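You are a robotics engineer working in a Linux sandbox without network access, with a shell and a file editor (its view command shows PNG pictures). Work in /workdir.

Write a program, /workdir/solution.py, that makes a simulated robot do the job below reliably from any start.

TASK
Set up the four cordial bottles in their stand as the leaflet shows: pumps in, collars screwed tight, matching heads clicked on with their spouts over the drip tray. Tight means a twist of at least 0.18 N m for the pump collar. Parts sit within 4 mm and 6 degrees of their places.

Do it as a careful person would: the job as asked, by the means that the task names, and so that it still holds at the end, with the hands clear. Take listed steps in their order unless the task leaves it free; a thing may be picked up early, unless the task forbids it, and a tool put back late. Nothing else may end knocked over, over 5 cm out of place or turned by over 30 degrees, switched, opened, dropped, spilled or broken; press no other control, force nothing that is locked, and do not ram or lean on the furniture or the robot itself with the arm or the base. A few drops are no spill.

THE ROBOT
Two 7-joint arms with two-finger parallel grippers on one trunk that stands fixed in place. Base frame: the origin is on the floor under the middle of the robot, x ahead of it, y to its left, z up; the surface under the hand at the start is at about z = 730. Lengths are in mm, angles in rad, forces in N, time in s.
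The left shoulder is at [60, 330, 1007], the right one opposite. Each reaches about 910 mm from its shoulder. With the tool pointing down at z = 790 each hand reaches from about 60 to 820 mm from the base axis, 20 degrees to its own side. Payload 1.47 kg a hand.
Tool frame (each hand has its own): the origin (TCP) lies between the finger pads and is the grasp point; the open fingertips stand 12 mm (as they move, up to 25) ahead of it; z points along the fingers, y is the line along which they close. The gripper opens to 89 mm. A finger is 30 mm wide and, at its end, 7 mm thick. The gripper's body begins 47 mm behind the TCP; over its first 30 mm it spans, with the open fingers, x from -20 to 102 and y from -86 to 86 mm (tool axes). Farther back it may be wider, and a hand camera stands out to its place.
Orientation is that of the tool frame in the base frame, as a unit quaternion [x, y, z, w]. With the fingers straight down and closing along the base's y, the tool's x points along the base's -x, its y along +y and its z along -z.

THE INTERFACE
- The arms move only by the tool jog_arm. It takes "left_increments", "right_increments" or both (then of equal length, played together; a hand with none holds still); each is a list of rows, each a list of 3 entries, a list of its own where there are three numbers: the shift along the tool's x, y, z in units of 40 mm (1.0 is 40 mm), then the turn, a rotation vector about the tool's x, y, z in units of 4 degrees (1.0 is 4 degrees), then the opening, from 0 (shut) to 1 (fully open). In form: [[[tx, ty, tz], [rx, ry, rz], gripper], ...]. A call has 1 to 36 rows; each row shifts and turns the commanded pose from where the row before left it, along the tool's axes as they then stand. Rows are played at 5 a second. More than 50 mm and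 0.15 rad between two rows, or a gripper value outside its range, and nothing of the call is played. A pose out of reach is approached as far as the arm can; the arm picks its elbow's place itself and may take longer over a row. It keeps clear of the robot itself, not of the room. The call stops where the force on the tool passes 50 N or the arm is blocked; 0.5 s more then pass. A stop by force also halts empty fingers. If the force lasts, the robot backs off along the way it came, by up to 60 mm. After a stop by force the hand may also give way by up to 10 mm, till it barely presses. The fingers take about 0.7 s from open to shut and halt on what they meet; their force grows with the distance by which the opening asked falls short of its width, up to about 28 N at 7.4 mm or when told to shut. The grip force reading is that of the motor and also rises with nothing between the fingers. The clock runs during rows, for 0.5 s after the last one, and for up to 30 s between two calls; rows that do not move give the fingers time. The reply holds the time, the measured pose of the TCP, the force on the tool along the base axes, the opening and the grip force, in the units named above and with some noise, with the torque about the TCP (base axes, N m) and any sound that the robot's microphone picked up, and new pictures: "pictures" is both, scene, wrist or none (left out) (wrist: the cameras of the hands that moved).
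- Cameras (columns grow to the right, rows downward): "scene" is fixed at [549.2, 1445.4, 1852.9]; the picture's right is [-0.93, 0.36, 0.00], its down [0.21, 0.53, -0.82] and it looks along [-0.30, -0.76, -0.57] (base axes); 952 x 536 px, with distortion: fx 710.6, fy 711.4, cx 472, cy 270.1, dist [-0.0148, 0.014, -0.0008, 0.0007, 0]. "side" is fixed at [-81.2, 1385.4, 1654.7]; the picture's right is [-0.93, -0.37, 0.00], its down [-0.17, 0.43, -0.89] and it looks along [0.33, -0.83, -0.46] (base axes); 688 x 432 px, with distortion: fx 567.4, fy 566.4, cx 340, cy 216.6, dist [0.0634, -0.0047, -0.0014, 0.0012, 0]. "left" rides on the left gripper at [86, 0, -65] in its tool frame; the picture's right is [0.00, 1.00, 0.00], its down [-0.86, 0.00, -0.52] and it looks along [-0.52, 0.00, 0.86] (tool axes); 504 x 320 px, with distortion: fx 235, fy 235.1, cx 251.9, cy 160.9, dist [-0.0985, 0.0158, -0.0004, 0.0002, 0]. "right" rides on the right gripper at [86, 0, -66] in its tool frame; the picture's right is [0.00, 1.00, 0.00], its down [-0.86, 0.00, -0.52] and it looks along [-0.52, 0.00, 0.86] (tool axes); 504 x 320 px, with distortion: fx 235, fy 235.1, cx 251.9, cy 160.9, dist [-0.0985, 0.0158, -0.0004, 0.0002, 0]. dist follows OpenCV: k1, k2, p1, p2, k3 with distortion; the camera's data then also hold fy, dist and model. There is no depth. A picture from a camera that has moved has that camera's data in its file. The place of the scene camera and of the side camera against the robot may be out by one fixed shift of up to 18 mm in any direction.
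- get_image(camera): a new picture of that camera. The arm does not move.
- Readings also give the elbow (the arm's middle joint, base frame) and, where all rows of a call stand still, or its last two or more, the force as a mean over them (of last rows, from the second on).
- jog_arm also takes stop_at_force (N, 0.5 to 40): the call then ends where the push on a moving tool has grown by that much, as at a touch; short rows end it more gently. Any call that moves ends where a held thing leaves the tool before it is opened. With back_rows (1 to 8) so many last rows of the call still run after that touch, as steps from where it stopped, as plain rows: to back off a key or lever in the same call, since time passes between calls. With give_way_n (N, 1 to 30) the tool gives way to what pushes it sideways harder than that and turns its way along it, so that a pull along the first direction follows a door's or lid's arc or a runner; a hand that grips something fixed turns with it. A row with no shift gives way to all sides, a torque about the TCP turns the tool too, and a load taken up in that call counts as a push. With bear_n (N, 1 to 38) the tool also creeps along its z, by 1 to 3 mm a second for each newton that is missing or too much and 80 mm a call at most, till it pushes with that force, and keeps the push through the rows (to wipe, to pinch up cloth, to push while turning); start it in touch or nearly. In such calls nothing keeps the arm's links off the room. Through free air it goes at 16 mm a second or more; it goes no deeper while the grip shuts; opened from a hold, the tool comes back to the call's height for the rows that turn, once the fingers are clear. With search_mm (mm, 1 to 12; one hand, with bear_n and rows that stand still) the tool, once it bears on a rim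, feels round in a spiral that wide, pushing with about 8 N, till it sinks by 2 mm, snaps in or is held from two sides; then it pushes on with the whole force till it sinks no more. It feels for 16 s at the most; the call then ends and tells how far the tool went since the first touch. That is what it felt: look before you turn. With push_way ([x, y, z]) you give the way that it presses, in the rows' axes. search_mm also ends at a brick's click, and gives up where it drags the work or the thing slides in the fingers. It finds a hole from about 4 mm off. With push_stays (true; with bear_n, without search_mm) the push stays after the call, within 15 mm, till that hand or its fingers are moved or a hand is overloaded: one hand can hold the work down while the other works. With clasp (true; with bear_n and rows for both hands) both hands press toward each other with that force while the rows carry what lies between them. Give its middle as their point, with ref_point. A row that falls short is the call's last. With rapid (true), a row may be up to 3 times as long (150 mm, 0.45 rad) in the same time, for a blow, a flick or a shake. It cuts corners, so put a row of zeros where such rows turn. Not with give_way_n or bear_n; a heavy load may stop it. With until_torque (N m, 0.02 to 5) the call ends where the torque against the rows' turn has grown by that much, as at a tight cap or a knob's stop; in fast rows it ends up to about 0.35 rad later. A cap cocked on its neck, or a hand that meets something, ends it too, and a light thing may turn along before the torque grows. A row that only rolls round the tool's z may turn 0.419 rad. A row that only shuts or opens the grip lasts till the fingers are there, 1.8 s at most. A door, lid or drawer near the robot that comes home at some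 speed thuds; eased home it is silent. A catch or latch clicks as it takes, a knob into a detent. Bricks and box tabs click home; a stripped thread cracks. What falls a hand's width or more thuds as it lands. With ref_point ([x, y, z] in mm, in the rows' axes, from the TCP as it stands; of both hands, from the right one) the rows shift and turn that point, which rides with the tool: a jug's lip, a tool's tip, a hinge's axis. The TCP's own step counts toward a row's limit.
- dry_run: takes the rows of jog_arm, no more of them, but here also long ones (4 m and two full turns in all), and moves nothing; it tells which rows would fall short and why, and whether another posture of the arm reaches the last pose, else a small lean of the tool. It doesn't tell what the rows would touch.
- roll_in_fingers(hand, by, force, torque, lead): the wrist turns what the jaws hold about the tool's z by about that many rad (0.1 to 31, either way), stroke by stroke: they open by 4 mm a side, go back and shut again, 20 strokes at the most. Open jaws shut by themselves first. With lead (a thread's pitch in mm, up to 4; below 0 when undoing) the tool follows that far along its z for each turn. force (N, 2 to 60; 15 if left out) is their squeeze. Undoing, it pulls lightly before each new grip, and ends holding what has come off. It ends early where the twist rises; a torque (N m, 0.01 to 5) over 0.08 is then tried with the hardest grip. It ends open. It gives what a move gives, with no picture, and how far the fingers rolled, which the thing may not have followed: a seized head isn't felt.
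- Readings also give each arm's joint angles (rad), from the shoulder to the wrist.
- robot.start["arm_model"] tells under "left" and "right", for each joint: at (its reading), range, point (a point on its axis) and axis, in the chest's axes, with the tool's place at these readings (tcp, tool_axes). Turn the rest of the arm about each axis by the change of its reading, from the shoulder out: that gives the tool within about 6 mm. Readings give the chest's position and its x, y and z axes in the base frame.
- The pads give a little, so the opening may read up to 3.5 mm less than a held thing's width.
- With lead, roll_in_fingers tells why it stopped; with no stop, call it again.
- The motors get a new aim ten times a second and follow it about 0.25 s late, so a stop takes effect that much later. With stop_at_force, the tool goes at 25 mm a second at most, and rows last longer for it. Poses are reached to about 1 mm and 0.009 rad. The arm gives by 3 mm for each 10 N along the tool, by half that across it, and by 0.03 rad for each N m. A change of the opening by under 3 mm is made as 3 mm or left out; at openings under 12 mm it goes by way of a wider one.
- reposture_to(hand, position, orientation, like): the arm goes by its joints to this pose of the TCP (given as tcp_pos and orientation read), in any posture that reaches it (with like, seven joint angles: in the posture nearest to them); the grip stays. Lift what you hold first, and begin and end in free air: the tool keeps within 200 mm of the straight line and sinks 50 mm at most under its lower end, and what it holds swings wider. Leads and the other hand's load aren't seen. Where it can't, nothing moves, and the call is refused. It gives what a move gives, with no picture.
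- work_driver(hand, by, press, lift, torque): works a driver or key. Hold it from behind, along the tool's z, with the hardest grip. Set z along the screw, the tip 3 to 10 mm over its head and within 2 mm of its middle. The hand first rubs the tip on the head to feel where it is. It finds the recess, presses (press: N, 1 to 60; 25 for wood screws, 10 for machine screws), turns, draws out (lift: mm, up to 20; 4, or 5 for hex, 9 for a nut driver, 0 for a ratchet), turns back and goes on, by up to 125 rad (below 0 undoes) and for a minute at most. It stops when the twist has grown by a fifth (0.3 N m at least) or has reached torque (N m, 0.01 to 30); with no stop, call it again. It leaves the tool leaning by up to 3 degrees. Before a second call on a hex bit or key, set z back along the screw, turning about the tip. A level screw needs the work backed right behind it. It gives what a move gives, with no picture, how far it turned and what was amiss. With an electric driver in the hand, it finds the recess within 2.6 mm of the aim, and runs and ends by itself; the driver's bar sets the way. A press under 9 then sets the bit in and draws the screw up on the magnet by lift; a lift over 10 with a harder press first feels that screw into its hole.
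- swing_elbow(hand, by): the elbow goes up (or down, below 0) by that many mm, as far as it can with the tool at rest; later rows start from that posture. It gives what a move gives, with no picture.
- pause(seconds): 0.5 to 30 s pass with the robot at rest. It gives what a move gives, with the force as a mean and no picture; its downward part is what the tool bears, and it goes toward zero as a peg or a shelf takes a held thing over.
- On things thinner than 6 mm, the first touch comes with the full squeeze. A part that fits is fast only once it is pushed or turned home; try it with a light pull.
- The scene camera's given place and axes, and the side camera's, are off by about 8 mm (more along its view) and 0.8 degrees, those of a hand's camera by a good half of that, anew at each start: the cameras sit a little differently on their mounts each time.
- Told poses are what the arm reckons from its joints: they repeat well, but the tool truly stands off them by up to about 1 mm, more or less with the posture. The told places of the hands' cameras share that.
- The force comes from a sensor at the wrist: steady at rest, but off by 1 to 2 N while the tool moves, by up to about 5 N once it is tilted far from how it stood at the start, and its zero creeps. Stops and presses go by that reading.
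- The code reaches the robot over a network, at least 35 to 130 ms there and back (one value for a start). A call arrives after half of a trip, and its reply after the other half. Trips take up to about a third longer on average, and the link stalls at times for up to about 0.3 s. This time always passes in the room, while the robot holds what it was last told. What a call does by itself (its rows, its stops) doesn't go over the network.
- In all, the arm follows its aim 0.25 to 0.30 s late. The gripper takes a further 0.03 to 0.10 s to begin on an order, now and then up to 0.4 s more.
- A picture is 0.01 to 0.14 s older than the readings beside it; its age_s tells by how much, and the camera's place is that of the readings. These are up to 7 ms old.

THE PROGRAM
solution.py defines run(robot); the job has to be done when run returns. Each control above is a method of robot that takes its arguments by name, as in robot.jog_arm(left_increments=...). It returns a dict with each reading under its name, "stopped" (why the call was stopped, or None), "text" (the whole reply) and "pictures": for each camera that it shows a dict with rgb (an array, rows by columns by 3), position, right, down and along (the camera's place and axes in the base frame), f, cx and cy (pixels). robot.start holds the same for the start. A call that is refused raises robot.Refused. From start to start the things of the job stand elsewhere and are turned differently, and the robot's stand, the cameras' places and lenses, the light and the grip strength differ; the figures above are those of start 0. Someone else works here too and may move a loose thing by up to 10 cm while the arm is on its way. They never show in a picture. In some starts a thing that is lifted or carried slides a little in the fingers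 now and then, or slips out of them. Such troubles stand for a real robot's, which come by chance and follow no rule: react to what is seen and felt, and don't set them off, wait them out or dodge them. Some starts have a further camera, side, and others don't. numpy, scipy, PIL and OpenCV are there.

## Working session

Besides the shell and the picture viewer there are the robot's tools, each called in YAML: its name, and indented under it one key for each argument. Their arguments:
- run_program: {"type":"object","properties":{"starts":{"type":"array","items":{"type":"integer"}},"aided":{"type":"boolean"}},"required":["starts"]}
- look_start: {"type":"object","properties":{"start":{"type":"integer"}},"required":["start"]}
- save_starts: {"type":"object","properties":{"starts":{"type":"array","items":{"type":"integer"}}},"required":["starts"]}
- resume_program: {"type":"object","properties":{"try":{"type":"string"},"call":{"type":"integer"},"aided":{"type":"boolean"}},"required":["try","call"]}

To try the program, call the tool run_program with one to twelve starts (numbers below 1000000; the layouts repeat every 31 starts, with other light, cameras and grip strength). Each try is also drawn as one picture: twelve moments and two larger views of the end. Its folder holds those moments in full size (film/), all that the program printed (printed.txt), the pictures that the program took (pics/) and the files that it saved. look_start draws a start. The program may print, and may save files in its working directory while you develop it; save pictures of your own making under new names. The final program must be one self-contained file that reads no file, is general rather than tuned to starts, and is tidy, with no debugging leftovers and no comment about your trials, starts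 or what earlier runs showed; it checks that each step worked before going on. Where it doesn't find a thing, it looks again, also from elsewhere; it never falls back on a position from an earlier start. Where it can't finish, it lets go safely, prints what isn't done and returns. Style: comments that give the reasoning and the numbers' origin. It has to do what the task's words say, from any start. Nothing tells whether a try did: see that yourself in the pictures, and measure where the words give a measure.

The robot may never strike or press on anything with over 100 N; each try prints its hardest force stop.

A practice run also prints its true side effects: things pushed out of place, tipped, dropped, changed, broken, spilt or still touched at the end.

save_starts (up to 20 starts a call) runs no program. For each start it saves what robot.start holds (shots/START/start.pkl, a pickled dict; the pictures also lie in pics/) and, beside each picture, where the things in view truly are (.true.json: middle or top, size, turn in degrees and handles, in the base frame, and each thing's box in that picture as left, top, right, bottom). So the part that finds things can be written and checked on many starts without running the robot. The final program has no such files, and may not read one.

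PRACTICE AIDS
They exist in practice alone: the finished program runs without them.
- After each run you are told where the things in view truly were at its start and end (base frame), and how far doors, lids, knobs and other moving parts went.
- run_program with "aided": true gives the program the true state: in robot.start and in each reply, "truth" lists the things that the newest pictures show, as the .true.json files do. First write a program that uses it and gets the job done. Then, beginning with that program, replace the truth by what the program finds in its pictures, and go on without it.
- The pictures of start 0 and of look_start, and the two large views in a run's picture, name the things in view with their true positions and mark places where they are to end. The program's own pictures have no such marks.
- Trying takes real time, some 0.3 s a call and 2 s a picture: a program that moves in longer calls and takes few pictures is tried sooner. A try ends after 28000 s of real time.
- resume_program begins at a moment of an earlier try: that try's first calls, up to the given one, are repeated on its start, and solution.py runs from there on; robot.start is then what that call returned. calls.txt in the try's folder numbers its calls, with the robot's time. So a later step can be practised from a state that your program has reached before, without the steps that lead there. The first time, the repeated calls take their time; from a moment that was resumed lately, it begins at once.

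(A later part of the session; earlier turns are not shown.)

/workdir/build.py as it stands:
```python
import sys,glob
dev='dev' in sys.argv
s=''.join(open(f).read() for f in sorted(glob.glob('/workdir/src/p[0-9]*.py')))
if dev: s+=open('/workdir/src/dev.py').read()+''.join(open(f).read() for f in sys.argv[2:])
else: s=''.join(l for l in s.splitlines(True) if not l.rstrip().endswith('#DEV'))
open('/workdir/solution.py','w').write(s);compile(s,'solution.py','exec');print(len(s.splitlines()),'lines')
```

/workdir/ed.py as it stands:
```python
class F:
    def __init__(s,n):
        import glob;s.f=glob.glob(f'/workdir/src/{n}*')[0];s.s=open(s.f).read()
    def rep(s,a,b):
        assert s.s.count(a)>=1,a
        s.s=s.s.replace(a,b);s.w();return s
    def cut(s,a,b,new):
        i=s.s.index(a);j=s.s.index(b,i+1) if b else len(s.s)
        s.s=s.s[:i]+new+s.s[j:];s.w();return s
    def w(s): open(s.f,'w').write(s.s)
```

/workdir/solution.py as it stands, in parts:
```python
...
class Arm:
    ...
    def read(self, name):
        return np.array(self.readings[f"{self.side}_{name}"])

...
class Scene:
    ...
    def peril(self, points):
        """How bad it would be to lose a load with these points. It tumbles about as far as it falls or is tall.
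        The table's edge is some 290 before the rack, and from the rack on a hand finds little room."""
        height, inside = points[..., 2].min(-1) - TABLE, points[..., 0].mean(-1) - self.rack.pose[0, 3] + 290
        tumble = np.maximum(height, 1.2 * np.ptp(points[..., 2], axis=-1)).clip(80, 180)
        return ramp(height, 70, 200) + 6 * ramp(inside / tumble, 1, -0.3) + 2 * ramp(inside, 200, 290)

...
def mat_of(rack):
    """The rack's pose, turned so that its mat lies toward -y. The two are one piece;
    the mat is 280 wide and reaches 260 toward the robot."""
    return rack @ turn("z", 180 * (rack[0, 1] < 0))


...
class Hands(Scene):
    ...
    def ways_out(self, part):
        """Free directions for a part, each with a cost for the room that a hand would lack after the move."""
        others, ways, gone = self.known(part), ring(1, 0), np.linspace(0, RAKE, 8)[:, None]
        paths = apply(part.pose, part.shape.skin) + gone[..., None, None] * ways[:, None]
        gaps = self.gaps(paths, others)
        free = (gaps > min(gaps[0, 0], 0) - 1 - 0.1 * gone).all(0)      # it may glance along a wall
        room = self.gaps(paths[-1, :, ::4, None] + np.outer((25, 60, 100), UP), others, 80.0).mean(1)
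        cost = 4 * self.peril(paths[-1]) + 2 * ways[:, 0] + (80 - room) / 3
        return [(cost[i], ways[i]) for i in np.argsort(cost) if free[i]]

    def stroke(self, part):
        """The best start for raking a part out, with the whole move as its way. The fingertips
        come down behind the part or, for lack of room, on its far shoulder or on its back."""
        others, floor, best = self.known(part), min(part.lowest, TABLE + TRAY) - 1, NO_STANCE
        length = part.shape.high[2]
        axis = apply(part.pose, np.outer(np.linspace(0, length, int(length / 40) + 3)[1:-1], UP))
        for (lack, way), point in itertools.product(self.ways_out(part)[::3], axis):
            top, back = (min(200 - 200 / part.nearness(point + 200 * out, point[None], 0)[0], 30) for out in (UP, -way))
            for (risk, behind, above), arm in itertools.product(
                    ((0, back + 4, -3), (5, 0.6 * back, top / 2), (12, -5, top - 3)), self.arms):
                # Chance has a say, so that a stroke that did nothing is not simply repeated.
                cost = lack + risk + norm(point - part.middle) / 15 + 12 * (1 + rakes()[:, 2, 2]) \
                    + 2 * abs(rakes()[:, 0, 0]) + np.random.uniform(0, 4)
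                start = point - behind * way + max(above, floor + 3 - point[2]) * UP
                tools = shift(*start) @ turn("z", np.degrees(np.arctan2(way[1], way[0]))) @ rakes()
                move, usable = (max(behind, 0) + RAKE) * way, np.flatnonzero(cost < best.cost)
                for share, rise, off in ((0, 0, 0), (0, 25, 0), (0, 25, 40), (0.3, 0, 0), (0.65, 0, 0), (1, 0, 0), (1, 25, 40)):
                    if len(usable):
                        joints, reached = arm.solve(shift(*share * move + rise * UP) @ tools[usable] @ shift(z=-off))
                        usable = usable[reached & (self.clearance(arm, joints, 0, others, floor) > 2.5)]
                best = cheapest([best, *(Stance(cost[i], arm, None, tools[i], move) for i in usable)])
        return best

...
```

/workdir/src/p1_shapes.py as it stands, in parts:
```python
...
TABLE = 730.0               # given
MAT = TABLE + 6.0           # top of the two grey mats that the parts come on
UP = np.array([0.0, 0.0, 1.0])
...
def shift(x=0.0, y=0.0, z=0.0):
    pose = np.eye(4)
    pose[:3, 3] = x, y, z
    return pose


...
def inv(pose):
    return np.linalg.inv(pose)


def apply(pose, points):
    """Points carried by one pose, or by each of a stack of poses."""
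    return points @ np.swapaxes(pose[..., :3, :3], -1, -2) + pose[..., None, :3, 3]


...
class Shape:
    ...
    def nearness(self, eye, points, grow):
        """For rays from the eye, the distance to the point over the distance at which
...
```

```bash
cd /workdir && cat src/p3_arm.py
```

```text
# ---------------------------------------------------------------- the arms

OPEN, EMPTY = 89.0, 3.0     # the full opening, and less than the thinnest part's width
TOUCH = 6                   # N; the reading is off by up to 2 while the arm moves
STRIDE = 20                 # the longest row, which makes 100 mm a second


class Mishap(Exception):
    """A step did not go as expected. After a new look round it can be tried again."""


class Refusal(Mishap):
    """The robot would not make a move."""


class Arm:
    def __init__(self, robot, readings, side):
        self.robot, self.readings, self.side = robot, readings, side
        model = robot.start["arm_model"][side]
        chest = shift(*readings["chest position"])
        chest[:3, :3] = np.transpose(readings["chest axes"])
        self.zero, self.limits = np.array(model["at"]), np.array(model["range"])
        self.pivots = apply(chest, np.array(model["point"]))
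        self.axes = model["axis"] / norm(model["axis"])[:, None] @ chest[:3, :3].T
        self.tool = chest @ shift(*model["tcp"])
        self.tool[:3, :3] @= Rotation.from_matrix(np.transpose(model["tool_axes"])).as_matrix()
        self.opening = OPEN                 # as last asked for
        self.load = self.grasp = None       # the held thing, and how it was taken
        self.hold = None                    # its pose in the tool frame
        self.mount = self.gain = None       # the camera's pose there, and its white balance

    @property
    def pose(self):
        pose = shift(*self.read("tcp_pos"))
        pose[:3, :3] = Rotation.from_quat(self.read("orientation")).as_matrix()
        return pose

    @property
    def width(self):
        return float(self.read("gripper_width"))

    def read(self, name):
        return np.array(self.readings[f"{self.side}_{name}"])

    def call(self, control, **arguments):
        try:
            reply = getattr(self.robot, control)(**arguments)
        except self.robot.Refused as refusal:
            raise Refusal(f"the {self.side} arm refused a move: {refusal}") from refusal
        self.readings.update(reply)
        if self.load and (self.width < EMPTY or "left the tool" in (reply["stopped"] or "")):
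            lost, self.load.pose, self.load = self.load.name, None, None
            raise Mishap(f"the {lost} has slipped out of the fingers")
        if self.load:
            self.load.pose = self.pose @ self.hold
        return reply

    def play(self, poses, **options):
        """One row for the step from each of the poses to the next."""
        steps = [to_step(inv(a) @ b) for a, b in itertools.pairwise(poses)]
        rows = [[(step[:3] / 40).tolist(), (np.degrees(step[3:]) / 4).tolist(), self.opening / OPEN]
                for step in steps]
        return self.call("jog_arm", **{f"{self.side}_increments": rows}, **options)

    def jog(self, pose, pace=0.1, **options):
        """A straight line, turning by `pace` rad a row at most. It is reckoned from the measured
        pose, so a move that goes on the way the last one went also takes out the joints' slack."""
        move = to_step(inv(self.pose) @ pose)
        count = int(max(norm(move[:3]) / STRIDE, norm(move[3:]) / pace)) + 1
        return self.play([from_step(share * move) for share in np.linspace(0, 1, count + 1)], **options)

    def carry(self, joints):
        """Go the way of a swing at a fraction of its speed, since a part that slips out keeps that speed."""
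        def way(count):
            return self.forward(np.linspace(self.read("joint angles"), joints, count + 1))[0]

        paces = [to_step(inv(a @ point) @ b @ point).reshape(2, 3) / ((STRIDE,), (0.12,))
                 for a, b in itertools.pairwise(way(10)) for point in (self.hold, np.eye(4))]
        poses = way(int(10 * norm(paces).max()) + 1)
        for first in range(0, len(poses) - 1, 36):
            if reason := self.play(poses[first:first + 37])["stopped"]:
                raise Mishap(f"the {self.side} arm was stopped on its way: {reason}")

    def grip(self, opening):
        self.opening = min(float(opening), OPEN)
        self.jog(self.pose)

    def swing(self, pose, joints, splits=3):
        """Go by the joints. Where the robot refuses a swing, its two halves are
        tried, and at the last a short piece is jogged."""
        try:
            reply = self.call("reposture_to", hand=self.side, position=pose[:3, 3].tolist(),
                              orientation=Rotation.from_matrix(pose[:3, :3]).as_quat().tolist(),
                              like=joints.tolist()) if splits >= 0 else self.jog(pose)
        except Refusal:
            if splits < 0:
                raise
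            middle = (self.read("joint angles") + joints) / 2
            self.swing(self.forward(middle[None])[0][0], middle, splits - 1)
            return self.swing(pose, joints, splits - 1)
        if reply["stopped"]:
            raise Mishap(f"the {self.side} arm was stopped on its way: {reply['stopped']}")

    def snapshot(self):
        """A picture, and the hand as it stood then."""
        return self.jog(self.pose, pictures="wrist")["pictures"][self.side], self.hand()

    def hand(self):
        return Thing("hand", hand_shape(round(self.width)), pose=self.pose)

    def forward(self, joints):
        """For rows of joint angles the tool's pose, and each joint's point and axis."""
        pose, pivots, axes = np.tile(np.eye(4), (len(joints), 1, 1)), [], []
        for angle, pivot, axis in zip((joints - self.zero).T[..., None, None], self.pivots, self.axes):
            pivots.append(apply(pose, pivot[None])[:, 0])
            axes.append(pose[:, :3, :3] @ axis)
            twist = np.zeros((4, 4))
            twist[:3] = np.c_[np.cross(np.eye(3), axis), np.cross(pivot, axis)]
            pose = pose @ (np.eye(4) + np.sin(angle) * twist + (1 - np.cos(angle)) * (twist @ twist))
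        return pose @ self.tool, np.stack(pivots, 1), np.stack(axes, 1)

    def forearm(self, joints):
        """The middles of balls of radius 55 that hold the arm from the elbow to the hand. It bulges
        outward along the axes of the elbow and the wrist; the right arm is the left one's mirror image."""
        tool, pivots, axes = self.forward(joints)
        axes = axes if self.side == "left" else -axes
        elbow = np.array([(0, 0), (45, 0)]) @ axes[:, 3:5]
        wrist = np.array([(0, 0), (0, 42), (40, 45), (80, 42),
                          (120, 22), (160, 0), (205, 0), (250, 10)]) @ axes[:, 4:6]
        return np.hstack([pivots[:, 3:4] + elbow, pivots[:, 5:6] + wrist, pivots[:, 6:],
                          apply(tool, np.array([(0, 0, -200), (0, 0, -245)]))])

    def solve(self, poses, margin=1.0):
        """Joint angles for the poses, and which are in reach with a margin for corrections.
        The third joint stays at zero: that keeps the elbow high and away from the trunk."""
        poses = np.array(poses)
        joints = np.tile([0, 0.1, 0, 1.5, 0, 1.2, 0.0], (len(poses), 1))
        wanted = poses[:, :3, 3] - 200 * poses[:, :3, 2] - self.pivots[0]
        now = self.forward(joints[:1])[0][0, :3, 3] - self.pivots[0]
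        joints[:, 0] = (np.arctan2(wanted[:, 1], wanted[:, 0]) - np.arctan2(now[1], now[0])) * self.axes[0, 2]
        free = [0, 1, 3, 4, 5]
        for _ in range(16):
            tool, pivots, axes = self.forward(joints)
            slope = np.dstack([np.cross(axes, tool[:, None, :3, 3] - pivots) / 300,
                               np.cross(axes, tool[:, None, :3, 2])])[:, free]
            miss = np.hstack([(poses - tool)[:, :3, 3] / 300, (poses - tool)[:, :3, 2]])
            step = np.linalg.solve(slope @ np.swapaxes(slope, 1, 2) + 1e-3 * np.eye(5), slope @ miss[..., None])
            joints[:, free] += np.clip(step[..., 0], -0.3, 0.3)
        joints[:, 6] = np.arctan2((np.cross(tool[:, :3, 0], poses[:, :3, 0]) * axes[:, 6]).sum(1),
                                  (tool[:, :3, 0] * poses[:, :3, 0]).sum(1))
        stretch = norm(pivots[:, 5] - pivots[:, 0])
        slack = norm(pivots[:, 3] - pivots[:, 0]) + norm(pivots[:, 5] - pivots[:, 3]) - stretch
        spare = np.minimum(joints - self.limits[:, 0], self.limits[:, 1] - joints).min(1)
        # Neither at a joint's end, nor stretched out straight, nor folded against the robot.
        return joints, (norm(miss) < 1e-3) & (spare > 0.15 * margin) & (slack > 8 * margin) \
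            & (stretch > 215 + 15 * margin) & (pivots[:, 5, 0] > 170 + 20 * margin)


# ---------------------------------------------------------------- the scene

COLOURS = ("teal", "green", "red", "yellow")    # the leaflet's order: mint, lime, cherry, lemon
# Things agree with their pictures by 0.35 to 0.7, in glare or shadow by 0.25. The best
# look-alike on the whole table stays under 0.25, the best at a given place under 0.15.
SEEN, FAINT, THERE = 0.28, 0.22, 0.19


def tool_at(x, y, z, yaw, lean=0.0):
    """A tool pose; with a lean above zero the fingers point away from the camera's side."""
    return shift(x, y, z) @ turn("z", yaw) @ turn("y", -lean) @ DOWN


# Poses above everything on the table that show all of it in reach, from three sides.
LOOKOUTS = {"left": [(400, 120, 1080, 0, -10), (500, 230, 1070, 270), (480, 200, 1080, 90),
                     (400, 420, 1090, 345, -10)],
            "right": [(480, -130, 1060, 270), (480, -180, 1060, 90), (480, -450, 1050, 90),
                      (540, -330, 1050, 30, -10), (400, -420, 1070, 15, -12)]}


class Scene:
    """What is known of the table, and moving and looking about in it."""

    def __init__(self, robot):
        readings = dict(robot.start)
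        self.arms = [Arm(robot, readings, side) for side in ("left", "right")]
        self.stand, self.rack = Thing("stand", STAND, "brown"), Thing("pump rack", RACK, "edge")
        self.bottles = {c: Thing(f"{c} bottle", BOTTLE, c) for c in COLOURS}
        self.pumps = [Thing("pump", PUMP, "white") for _ in COLOURS]
        self.collars = [Thing("collar", COLLAR, "black") for _ in COLOURS]
        self.heads = {c: Thing(f"{c} head", HEAD, c) for c in COLOURS}
        self.leaflet = Thing("leaflet", LEAFLET, "white")
        self.things = [self.stand, self.rack, self.leaflet,
                       *self.bottles.values(), *self.pumps, *self.heads.values(), *self.collars]

    def other_arm(self, arm):
        return self.arms[arm is self.arms[0]]

    def holder(self, thing):
        return next((arm for arm in self.arms if arm.load is thing), None)

    def known(self, *but):
        return [thing for thing in self.things if thing.pose is not None and thing not in but]

    def riders(self, thing):
        return [rider for rider in self.known() if rider.base is thing]

    def move(self, thing, pose):
        """Note a thing's new pose; what sits on it goes along."""
        for rider in self.riders(thing):
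            rider.pose = pose @ inv(thing.pose) @ rider.pose
        thing.pose = pose

    # ---- keeping clear

    def obstacles(self, arm):
        return self.known(arm.load) + [self.other_arm(arm).hand()]

    @staticmethod
    def gaps(points, obstacles, far=40.0):
        """For each row of points, its least distance to the obstacles, up to `far`."""
        flat = points.reshape(-1, 3)
        least, low, high = np.full(len(flat), far), flat.min(0) - far, flat.max(0) + far
        for thing in obstacles:
            corners = apply(thing.pose, thing.shape.points)
            if (corners.min(0) < high).all() and (corners.max(0) > low).all():
                local = apply(inv(thing.pose), flat)
                near = ((local > thing.shape.low - far) & (local < thing.shape.high + far)).all(1)
                least[near] = np.minimum(least[near], thing.shape.gap(local[near]))
        return least.reshape(points.shape[:-1]).min(-1)

    def clearance(self, arm, joints, width, obstacles, floor=MAT):
        """The room round the hand and the forearm in these postures. The floor's height is known well,
        so the fingertips may come closer to it. Far to the side of the things there may be a wall."""
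        hand, forearm = apply(arm.forward(joints)[0], hand_shape(round(width)).skin), arm.forearm(joints)
        sides = [-350, 350] + [thing.middle[1] for thing in self.known()]
        return np.min([self.gaps(hand, obstacles), 4 * (hand[..., 2].min(1) - floor - 2),
                       self.gaps(forearm, obstacles, 95.0) - 55, forearm[..., 2].min(1) - MAT - 55,
                       forearm[..., 1].min(1) - min(sides) + 150, max(sides) + 150 - forearm[..., 1].max(1)], 0)

    def room(self, arm, joints):
        """The room round the arm as it is now, and round its load."""
        obstacles = self.obstacles(arm)
        room = self.clearance(arm, joints, arm.width, obstacles)
        if arm.load:
            load = apply(arm.forward(joints)[0] @ arm.hold, arm.load.shape.skin)
            room = np.min([room, self.gaps(load, obstacles), load[..., 2].min(1) - MAT], 0)
        return room

    @staticmethod
    def hidden(point, eyes, obstacles):
        return np.max([thing.nearness(point, eyes, 3) for thing in obstacles], 0) > 1

    def peril(self, points):
        """How bad it would be to lose a load with these points. It tumbles about as far as it falls or is tall.
        The table's edge is some 290 before the rack, and from the rack on a hand finds little room."""
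        height, inside = points[..., 2].min(-1) - TABLE, points[..., 0].mean(-1) - self.rack.pose[0, 3] + 290
        tumble = np.maximum(height, 1.2 * np.ptp(points[..., 2], axis=-1)).clip(80, 180)
        return ramp(height, 70, 200) + 6 * ramp(inside / tumble, 1, -0.3) + 2 * ramp(inside, 200, 290)

    def route(self, arm, target, cramped):
        """Postures to swing through, if any. Swings keep a berth, except near the two ends. An empty
        hand keeps high, above things that may have been moved; a load is kept low and over the table."""
        poses, berth = [target], 22 if arm.load and not cramped else 15
        if arm.load:
            climb = arm.load.at(target @ arm.hold).lowest - arm.load.lowest
            poses += [shift(*share * (arm.pose - target)[:2, 3]) @ shift(x, 0, z) @ target
                      for share in (0.1, 0.4, 0.7) for x in (-110, 0, 110) for z in (0, 12 - climb)]
        for end in (arm.pose, target):
            inward = (arm.pivots[0] - end[:3, 3]) * (1, 1, 0)
            poses += [raised(raised(end, back, inward / norm(inward)), rise) for back in (0, 60, 130)
                      for rise in np.unique(np.clip(1100 - end[2, 3], 0, (60, 100, 130, 170, 220)))]
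            if cramped:
                poses += [raised(end, far, -end[:3, 2]) for far in (30, 80)]
                poses += [shift(*aside) @ end for far, rise in ((30, 30), (70, 10), (70, 70))
                          for aside in ring(far, rise)[::4]]
        joints, reached = arm.solve(poses, 0.3)
        if not reached[0]:
            raise Mishap(f"a pose is out of the {arm.side} arm's reach")
< truncated lines 280-300 >
...np.minimum(berth, np.minimum(spare[a] + 0.1 * gone, spare[b] + 0.1 * gone[::-1]))
            return (self.room(arm, np.linspace(nodes[a], nodes[b], len(gone))) > needed).all()

        spare = np.r_[np.minimum(self.room(arm, nodes[:2]) - 3, 6), np.full(len(nodes), 7 if cramped else berth)]
        queue, closed = [(0.0, [0])], set()
        while queue:
            spent, path = heapq.heappop(queue)
            if path[-1] in closed or len(path) > 1 and not free(*path[-2:]):
                continue
            if path[-1] == 1:
                return list(nodes[path])
            closed.add(path[-1])
            for node in set(range(len(nodes))) - closed:
                heapq.heappush(queue, (spent + cost(path[-1], node), path + [node]))
        return []

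    def travel(self, arm, target):
        """On a wide swing the robot may choose another posture than the one that was checked.
        So the swings are cut short, and the way is planned anew if that happens all the same."""
        for _ in range(4):
            path = self.route(arm, target, False) or self.route(arm, target, True)
            if not path:
                break
            steps = np.vstack([np.linspace(a, b, int(abs(a - b)[1:6].max() / 0.8) + 2)[1:]
                               for a, b in itertools.pairwise(path)])
            for pose, joints in zip([*arm.forward(steps)[0][:-1], target], steps):
                if arm.load:
                    arm.carry(joints)       # the swing then only puts the elbow right
                arm.swing(pose, joints)
                if pose is target:
                    return
                if abs(arm.read("joint angles") - joints).max() > 0.5:
                    break
        arm.jog(raised(arm.pose, 30), stop_at_force=TOUCH)      # higher up it may find one next time
        raise Mishap(f"the {arm.side} arm has no free way")

    def park(self, arm):
        """Wait at the last lookout, on the arm's own side."""
        home = tool_at(*LOOKOUTS[arm.side][-1])
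        if norm(arm.pose[:3, 3] - home[:3, 3]) > 10:
            self.travel(arm, home)

    # ---- looking

    def view(self, arm, pressed=False):
        """A new view. What the hand holds is checked in it, and then masked out."""
        picture, hand = arm.snapshot()
        view = View(picture, hand.pose @ arm.mount, [hand], arm.gain)
        if arm.load:
            self.check_hold(arm, view, pressed)
            view = View(picture, view.pose, [hand, arm.load], arm.gain)
        return view

    def check_hold(self, arm, view, pressed):
        """Between flat pads a part mostly stays as it is. It may also slide, mostly down or out, and
        swivel, above all once `pressed` on something. The less likely the change, the clearer the
        picture has to be. Level edges count as much as upright ones, since only they show a slide."""
        part, (ahead, across, out) = arm.load, arm.pose[:3, :3].T
        frame, others = part.pose @ arm.grasp.frame, self.obstacles(arm)
        cases = [(doubt, (1, 0.2, 0, 0, 0, 0.02), pose)
                 for doubt, pose in zip((0, 0.05), (part.pose, *spun(part, [view], 40)))]
        slides = [(0, far * way) for far in np.arange(3, 8 + part.radius / 3, 2.5)
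                  for way in [out] + [across[2] * across - UP] * int(out[2] > -0.99)]
        slides += [(0.006 * far, -far * out) for far in (3, 6, 9)]
        slides += [(0.01 * abs(far), far * ahead) for far in (3, -3, 6, -6)]
        cases += [(0.035 + doubt, (0.7, 0.2, 0.7, 0, 0, 0.02), shift(*by) @ part.pose) for doubt, by in slides]
        swivels = [(0.22, 0, angle) for angle in (-36, -24, -12, 12, 24, 36)]
        swivels += [(0.15, far, angle) for far in (0, -5) for angle in (0, -12, 12) if pressed]
        cases += [(doubt, (2, 0.2, 2, 0, 0.1, 0.1), raised(frame, far, out) @ turn("y", angle) @ inv(arm.grasp.frame))
                  for doubt, far, angle in swivels]
        best, score = part, 0.24
        for doubt, sigma, pose in cases:
            guess = fitted(part.at(pose), [view], frame, sigma, others, 4 * max(sigma[0], 1))
            edges = Edges(guess, view, others, 2)
            if len(ways := edges.normals ** 2):
                if (merit := np.mean(edges.match(np.eye(4), 0.8)[1] @ ways / (ways.sum(0) + 10)) - doubt) > score:
                    best, score = guess, merit
        dev_hold(arm, view, part, best, others)  #DEV
        part.pose, arm.hold = best.pose, inv(arm.pose) @ best.pose

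    def look_at(self, arm, point, like, apart, pressed):
        """A view of a point of the things `apart`, with the hand turned as nearly as it can be like
        the given pose. The stand may have been moved, so a small part stays above all that is in it."""
        turns = [shift(*-like[:3, 3]) @ like]
        turns += [tool_at(0, 0, 0, yaw, lean) for yaw in range(0, 360, 30) for lean in (0, -30)]
        options = list(itertools.product(turns, range(140, 400, 30)))
        poses = np.array([shift(*point) @ turned_by @ shift(*-(arm.mount @ (0, -0.2 * far, far, 1))[:3])
                          for turned_by, far in options])
        joints, reached = arm.solve(poses)
        eyes = (poses @ arm.mount)[:, :3, 3]
        cost = np.array([far + 100 * norm(to_step(inv(like) @ turned_by)[3:]) for turned_by, far in options])
        cost += 300 * (self.hidden(point, eyes, self.known(arm.load, *apart)) | (eyes[:, 2] < point[2] + 100))
        load = apply(poses @ arm.hold, arm.load.shape.points)
        below = [] if arm.load.shape is BOTTLE else self.riders(self.stand)
        floor = max([TABLE + POCKET_RIM + 24] + [2 * thing.middle[2] - thing.lowest + 3 for thing in below])
        cost += np.where(load[..., 2].min(1) < floor, 350, 50 * self.peril(load))
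        cost[~reached | (self.room(arm, joints) < 15)] = np.inf
        if cost.min() == np.inf:
            raise Mishap(f"the {arm.side} hand finds no place to look from")
        self.travel(arm, poses[cost.argmin()])
        return self.view(arm, pressed)

    def tour(self, arm):
        """Views from the arm's lookouts. The first tour also calibrates the camera,
        for which the fingers are shown at several openings."""
        shots, widths = [], []
        for lookout, opening in zip(LOOKOUTS[arm.side], (20, 50, OPEN, OPEN, OPEN)):
            self.travel(arm, tool_at(*lookout))
            if not arm.load:
                arm.grip(opening)
            picture, hand = arm.snapshot()
            shots.append((picture, [hand, arm.load.at(arm.load.pose)] if arm.load else [hand]))
            widths.append(arm.width)

        def views():
            return [View(picture, near[0].pose @ arm.mount, near, arm.gain) for picture, near in shots]

        if arm.mount is None:
            camera = shift(*picture["position"])
            camera[:3, :3] = Rotation.from_matrix(
                np.transpose([picture[axis] for axis in ("right", "down", "along")])).as_matrix()
            arm.mount = inv(hand.pose) @ camera
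            arm.gain = white_balance(views())
            arm.mount = calibrate([View(shot[0], arm.mount, [], arm.gain) for shot in shots], widths, arm.mount)
        return views()

    def look_further(self, views):
        """Views from four more places, chosen to show what the things have hidden of the table."""
        points = np.insert(GRID[15:160:6, 35:-40:6], 2, MAT + 10, -1).reshape(-1, 3)

        def shown(camera, points):      # in the picture, ahead of the fingers and not far off
            x, y, z = apply(inv(camera), points).T
            return (abs(x) < 0.9 * z) & (-0.6 * z < y) & (y < 0) & (z < 520) \
                & ~self.hidden(camera[:3, 3], points, self.known())

        count, more = np.sum([shown(view.pose, points) for view in views], 0), []
        points, count = points[count < 2], count[count < 2]
        for arm in self.arms:
            poses = np.array([tool_at(x, arm.pivots[0, 1] + y, 1040, yaw, -10) for x in (380, 520, 660)
                              for y in (-200, 0, 200) for yaw in range(0, 360, 60)])
            joints, reached = arm.solve(poses)
            poses = poses[reached & (self.room(arm, joints) > 30)]
            shows = np.array([shown(pose @ arm.mount, points) for pose in poses])
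            for _ in range(min(len(poses), 2)):
                best = np.argmax(shows @ 0.3 ** count * np.random.uniform(0.5, 1, len(poses)))  # anew each time
                count += shows[best]
                self.travel(arm, poses[best])
                more.append(self.view(arm))
            self.park(arm)
        return more

    def survey(self):
        """Look over the whole table, check each thing's place and search for the missing."""
        first = self.stand.pose is None
        self.park(self.arms[1])
        tours = {arm: self.tour(arm) for arm in self.arms}
        views = sum(tours.values(), [])
        for things in [self.things[:2], self.things[:2], self.things] if first else []:
            self.take_stock(things, views)
            for arm, tour in tours.items() if self.known(self.leaflet) else ():
                arm.mount = true_up(tour, self.known(self.leaflet), arm.mount)
        self.take_stock(self.things, views)
        if len(self.known()) < len(self.things):
            views += self.look_further(views)
            self.take_stock(self.things, views, FAINT)      # a close look comes before any grasp
        return views

    def take_stock(self, things, views, least=SEEN):
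        self.check_places(things, views)
        for thing in things:
            if thing.pose is None:
                self.find(thing, views, least)

    def check_places(self, things, views):
        for thing in things:
            loose = thing.base is not self.stand and not self.holder(thing)
            if thing.pose is not None and loose and not self.refit(thing, views, close=False):
                if len(RESTS[thing.shape]) > 1:
                    thing.pose = thing.base = None
                elif not self.find(thing, views) and thing is self.stand:
                    raise Mishap("the stand is not to be seen")

    def appraise(self, thing, start, views, close):
        """Fit a thing and what sits on it, from the pose `start` on; gives (agreement, pose).
        Close views come from one side only, so they must be clear to change how a part lies."""
        riders = self.riders(thing)
        others = self.known(thing, *riders, *(arm.load for arm in self.arms))

        def group(pose):
            return [thing.at(pose)] + [rider.at(pose @ inv(thing.pose) @ rider.pose) for rider in riders]

        def slid(sigma, reach, pose=start):
            sights = [(view, group(pose)) for view in views]
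            return fit(sights, shift(*thing.at(pose).middle), sigma, others, reach) @ pose

        def judged(measure, pose):
            moved = group(pose)
            return measure(moved, views, others + moved)

        if thing.base:      # it has a mm or two of play
            cases = [(doubt, slid((1.5, 1.5, 0, 0, 0, 0.03), 4, pose))
                     for doubt, pose in zip((0, 0.06), (start, *spun(thing, views)))]
        elif len(RESTS[thing.shape]) == 1:      # a wide search can slip along a thing whose ends don't show
            cases = [(doubt, slid((10, 10, 0, 0, 0, 0.1), reach)) for doubt, reach in ((0, 2), (0.02, 8), (0.06, 20))]
        else:               # close up, glare can bleach out a colour
            cases = [(doubt, slid((15, 15, 0, 0, 0, 0.3), reach)) for doubt, reach in ((0, 8), (0.03, 2)) if close]
            settled = settle(thing.at(start), views, others)
            cases.append((0.1, settled.pose))
            if start is thing.pose and max(judged(matched, pose) for _, pose in cases) < 0.5:
                # A shadow may have drawn the fit aside, so it is also begun from all round.
                cases += [(0.14, settle(thing.at(shift(*aside) @ start), views, others, 8 if close else 2).pose)
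                          for aside in ring(5, 0)[::5]]
            level, tipped = levelled(settled)
            if tipped > 1:
                cases += [(0.12, slid((15, 15, 0, 0, 0, 0.3), 8, raised(level.pose, z - level.lowest)))
                          for z in (TABLE, MAT)]
            if thing.shape is COLLAR:       # a mat's edge tips it by 20 degrees at most
                cases = [(doubt + 0.12 * (levelled(thing.at(pose))[1] > 22), pose) for doubt, pose in cases]
        _, pose = max(cases, key=lambda case: len(cases) > 1 and judged(matched, case[1]) - case[0])
        if close: dev_fit("refit", thing, thing.at(pose), judged(agreement, pose), views, others)  #DEV
        # From afar, the edge of a mat or of the tray can pass for a lying pump.
        return judged(agreement, pose) - 0.1 * (thing.shape is PUMP and not thing.base and not close), pose

    def refit(self, thing, views, close=True):
        """Correct a thing's pose, if the views bear out that it is about there."""
        score, pose = self.appraise(thing, thing.pose, views, close)
        if close and thing.shape is COLLAR and not thing.base and wrong_end(thing.at(pose), views):
            score, pose = self.appraise(thing, pose @ shift(z=COLLAR.high[2]) @ turn("y", 180), views, close)
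        if there := score > (THERE if close else SEEN):
            self.move(thing, pose)
        return there

    def find(self, thing, views, least=SEEN):
        """Search the rack, then the table and, for what may have fallen, the stand."""
        riders = self.riders(thing)
        others = self.known(thing, *riders)
        twins = [other.middle for other in others if other.shape is thing.shape]
        leaflet = [other for other in others if other is self.leaflet]

        def new(middle):        # neither a twin that is known already, nor a piece of the leaflet
            return all(norm(middle - twin) > 22 for twin in twins) and self.gaps(middle[None], leaflet) > 8

        def best(found):
            return max(((score, pose) for score, pose in found if new(thing.at(pose).middle)),
                       key=lambda item: item[0], default=(0, shift()))

        score, pose = best([])
        if thing.shape is PUMP and self.rack.pose is not None:
            slots = [thing.at(self.rack.pose @ shift(x, 0, 8)) for x in SLOT_X]
            if (found := best((agreement(slot, views, others), slot.pose) for slot in slots))[0] > SEEN:
                (score, pose), thing.base = found, self.rack
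        wanted = 4 if thing.shape is COLLAR else 1
        for lifts in ([0], [TRAY - 3, POCKET_RIM - 3]) if len(RESTS[thing.shape]) > 1 else ([0],):
            if score <= SEEN:
                starts = [start for lift in lifts for start in search(thing, riders, views, others, wanted, lift)]
                score, pose = best([(score, pose)] + [self.appraise(thing, start, views, False) for start in starts])
        if score > least:
            self.move(thing, pose)
        return score > least
```

```bash
cd /workdir && python3 - <<'E'
from ed import F
F('p4').rep('''        cost = 4 * self.peril(paths[-1]) + 2 * ways[:, 0] + (80 - room) / 3
''','''        in_mat = apply(inv(mat_of(self.rack.pose) @ shift(0, -120, TABLE - MAT)), paths[-1])
        shoves_mat = (abs(in_mat) < (140, 140, MAT - TABLE - 1)).all(-1).any(-1)
        cost = 4 * self.peril(paths[-1]) + 2 * ways[:, 0] + (80 - room) / 3 + 20 * shoves_mat
''').rep('''            top, back = (min(200 - 200 / part.nearness(point + 200 * out, point[None], 0)[0], 30) for out in (UP, -way))
''','''            top, back = (min(200 - 200 / part.nearness(point + 200 * out, point[None], 0)[0], 30)
                         for out in (UP, -way))
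''').rep('''                for share, rise, off in ((0, 0, 0), (0, 25, 0), (0, 25, 40), (0.3, 0, 0), (0.65, 0, 0), (1, 0, 0), (1, 25, 40)):
''','''                for share, rise, off in stages:
''').rep('''        length = part.shape.high[2]
        axis =''','''        # What share of the move is made, and how far the hand is raised and drawn back.
        stages = (0, 0, 0), (0, 25, 0), (0, 25, 40), (0.3, 0, 0), (0.65, 0, 0), (1, 0, 0), (1, 25, 40)
        length = part.shape.high[2]
        axis =''')
E
python3 build.py dev && awk 'length>118' solution.py; sed -n 1,60p t51.py; grep -n "^def apply" -A4 src/p1_shapes.py
```

```text
2067 lines
            log("  down: left %.1f" % (arm.pose - tool(0))[2, 3], "lateral", (arm.pose - tool(0))[:2, 3].round(1))  #DEV
    im = cv2.warpAffine(np.clip(v.rgb[:, :, ::-1], 0, 1) ** 0.75, np.array([[k, 0, -k * c0[0]], [0, k, -k * c0[1]]]), (size, size), flags=cv2.INTER_CUBIC)
    log("  %s#%d %s" % (tag, _S["pic"], part.name), ps(g.pose), "d", (g.middle - part.middle).round(1), "agr", np.round(scores, 2), terr(g))
    log("  hold#%d %s" % (_S["pic"], part.name), "change", st(inv(part.pose @ arm.grasp.frame) @ best.pose @ arm.grasp.frame),
        "vs nominal", st(inv(arm.pose @ inv(arm.grasp.pose) @ arm.grasp.frame) @ best.pose @ arm.grasp.frame), "agr %.2f" % agreement(best, [view], others), terr(best))
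        P = dict(r["pictures"][self.side]); P["rgb"] = cv2.imencode(".png", np.asarray(P["rgb"], np.uint8))[1]; J = _S["job"]
        pickle.dump(dict(P=P, side=self.side, pose=self.pose, w=self.width, mount=self.mount, gain=self.gain, truth=r.get("truth"),
    ex = [l for l in r["text"].split("\n") if not l.startswith(("left_", "right_", "chest", "time", "head pan", "truth", "left joints", "right joints"))]
    if "like" in k and abs(self.read("joint angles") - k["like"]).max() > 0.3: log("POSTURE", np.round(k["like"], 2), self.read("joint angles").round(2))
    print("[%d %.0fs]      ." % (_S["n"], _S["t"]), self.side[0], control[:4], opts or "", ps(self.pose @ DOWN), "w", self.width, "F", self.read("force"), "T", self.read("ft_torque"), " | ".join(ex)[:260], file=_LOG, flush=True)
    return "none" if not s.arm else "%s cost %.1f grasp %.1f foot %d tool %s way %s" % (s.arm.side, s.cost, s.grasp.cost, s.grasp.by_foot, ps(s.tool @ DOWN), s.way.round(2))
        log("   stock", t.name, ps(t.pose), "" if t.pose is None else "agr %.2f %s" % (agreement(t, views, self.known(t)), terr(t)))
_wrap(Hands, "stroke", None, lambda s, r, p: log("STROKE", p.name, ps(p.pose), "none" if not r.arm else "%s cost %.0f tool %s way %s" % (r.arm.side, r.cost, ps(r.tool @ DOWN), r.way.round()), "cpu %.0f" % time.process_time()))
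# offline coverage of grasp / rake for parts that rest against things: t51.py seed count
import sys;A=sys.argv[1:];sys.argv=sys.argv[:1]
exec(open('/workdir/kin.py').read().split("if __name__=='__main__':\n  for")[0])
OUT=[];rng=np.random.default_rng(int(A[0]))
def case():
    n=int(rng.integers(31));J,R=setup(n);J.home={J.rack:J.rack.pose,J.stand:J.stand.pose};J.pockets=dict(zip(COLOURS,POCKET_X));lvl=int(rng.choice([0,1,1,1,2,3]))
    for l in range(lvl):
        for c in COLOURS:
            p=J.next_parts(c)[0];p.pose=J.seat(p.shape,c);p.base=J.stand;J.stacks[c].append(p)
    for c in COLOURS[1:]:
        p=J.next_parts(c)[0];p.pose=J.seat(p.shape,c);p.base=J.stand;J.stacks[c].append(p)
    p=J.next_parts('teal')[0];p.base=None;big=J.known(*J.things[3:])
    while 1:
        rest=RESTS[p.shape][int(rng.integers(p.shape in(PUMP,BOTTLE),len(RESTS[p.shape])))][0]
        p.pose=shift(J.rack.pose[0,3]+rng.uniform(-200,120),rng.uniform(J.rack.pose[1,3]-100,J.stand.pose[1,3]+200))@turn('z',rng.uniform(0,360))@rest
        L=apply(inv(J.stand.pose),p.middle[None])[0];M=apply(inv(mat_of(J.rack.pose)),p.middle[None])[0]
        z=TABLE+TRAY if abs(L[0])<130 and -60<L[1]<-12 else MAT if abs(M[0])<140 and -260<M[1]<30 else TABLE
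        p.pose=raised(p.pose,z-p.lowest);sk=apply(p.pose,p.shape.skin)
        if J.gaps(sk,J.known(p))>0 and J.gaps(sk,big)<5: return n,J,p,L,M,min(big,key=lambda t:J.gaps(sk,[t])).name
if __name__=='__main__':
  for k in range(int(A[1])):
    n,J,p,L,M,near=case();s='%d %s at %s S%s R%s:'%(n,p.name.split()[-1],near[-5:],L[:2].round().astype(int),M[:2].round().astype(int));t0=time.time()
    if len(A)>2 and k not in eval(A[2]): continue
    for i in range(5):
        pl=J.plan(p,p.pose,J.seat(p.shape,'teal'))
        if pl.arm: s+=' grasp';break
        class Hit(Exception): pass
        def ma(q,*a): q.pose=None
        def rk(q): raise Hit
        J.move_aside=ma;J.rake=rk;J.slide=lambda t,g:(p.lowest>MAT-2 and setattr(p,'pose',g@inv(t.pose)@p.pose),J.move(t,g))
        try: J.clear_way(p,J.seat(p.shape,'teal'));s+=' clear';continue
        except Hit: pass
        st=J.stroke(p)
        if not st.arm: s+=' NONE(%d ways)'%len(J.ways_out(p));break
        s+=' rake(%.0f,%.0f)'%tuple(p.middle[:2])
        try: J.park(J.other_arm(st.arm));st.arm.robot.w=0;st.arm.grip(0);J.travel(st.arm,raised(st.tool,25)@shift(z=-40));st.arm.jog(shift(*st.way)@st.arm.pose);J.park(st.arm)
        except Mishap as m: s+=' NOWAY'
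        p.pose=raised(p.pose,RAKE,st.way/norm(st.way))
    else: s+=' STILL'
    print_(s,'%.0fs'%(time.time()-t0),flush=True)
51:def apply(pose, points):
52-    """Points carried by one pose, or by each of a stack of poses."""
53-    return points @ np.swapaxes(pose[..., :3, :3], -1, -2) + pose[..., None, :3, 3]
54-
55-
```

```bash
cd /workdir && (timeout 280 python3 t51.py 1 22 2>&1 | cut -c1-130) ; python3 build.py && grep -c DEV solution.py; python3 -c "import ast;ast.parse(open('solution.py').read())"
```

```text
14 pump at aflet S[ 135 -138] R[-210   44]: grasp 2s
14 pump at aflet S[203  96] R[-454   48]: grasp 3s
17 collar at stand S[-115   85] R[-215   -1]: rake(763,4) rake(739,-40) grasp 18s
4 pump at aflet S[ 62 269] R[-280  173]: NONE(28 ways) 35s
2 pump at stand S[-161  -91] R[-376   35]: grasp 2s
18 collar at aflet S[-25 180] R[-372   99]: grasp 0s
6 head at stand S[ 81 103] R[-228 -198]: grasp 9s
25 pump at stand S[-57 -88] R[-378 -144]: grasp 2s
27 pump at stand S[-50 123] R[-364   52]: grasp 2s
5 collar at  rack S[157  91] R[-150   14]: NONE(14 ways) 6s
5 pump at stand S[ -80 -149] R[-407 -205]: grasp 1s
19 head at stand S[-10 -39] R[-317 -171]: rake(429,87) rake(425,137) rake(410,89) grasp 47s
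23 pump at  rack S[153  97] R[-164   18]: rake(668,-16) rake(707,15) rake(730,59) rake(762,98) rake(757,148) STILL 31s
22 pump at stand S[-139   78] R[-298   15]: grasp 2s
16 collar at  rack S[167 121] R[-148    2]: grasp 3s
13 bottle at stand S[-177   14] R[-483 -111]: rake(489,303) grasp 5s
2 pump at  rack S[-90 445] R[162  -8]: grasp 1s
23 collar at  rack S[214  81] R[-103    7]: rake(657,-77) grasp 10s
9 pump at  rack S[203  35] R[-107  -32]: grasp 1s
11 head at stand S[ 153 -103] R[-157 -191]: grasp 1s
13 head at stand S[ 51 -40] R[-254 -158]: rake(442,74) grasp 19s
11 head at  rack S[402 125] R[92 37]: grasp 6s
1973 lines
0
```

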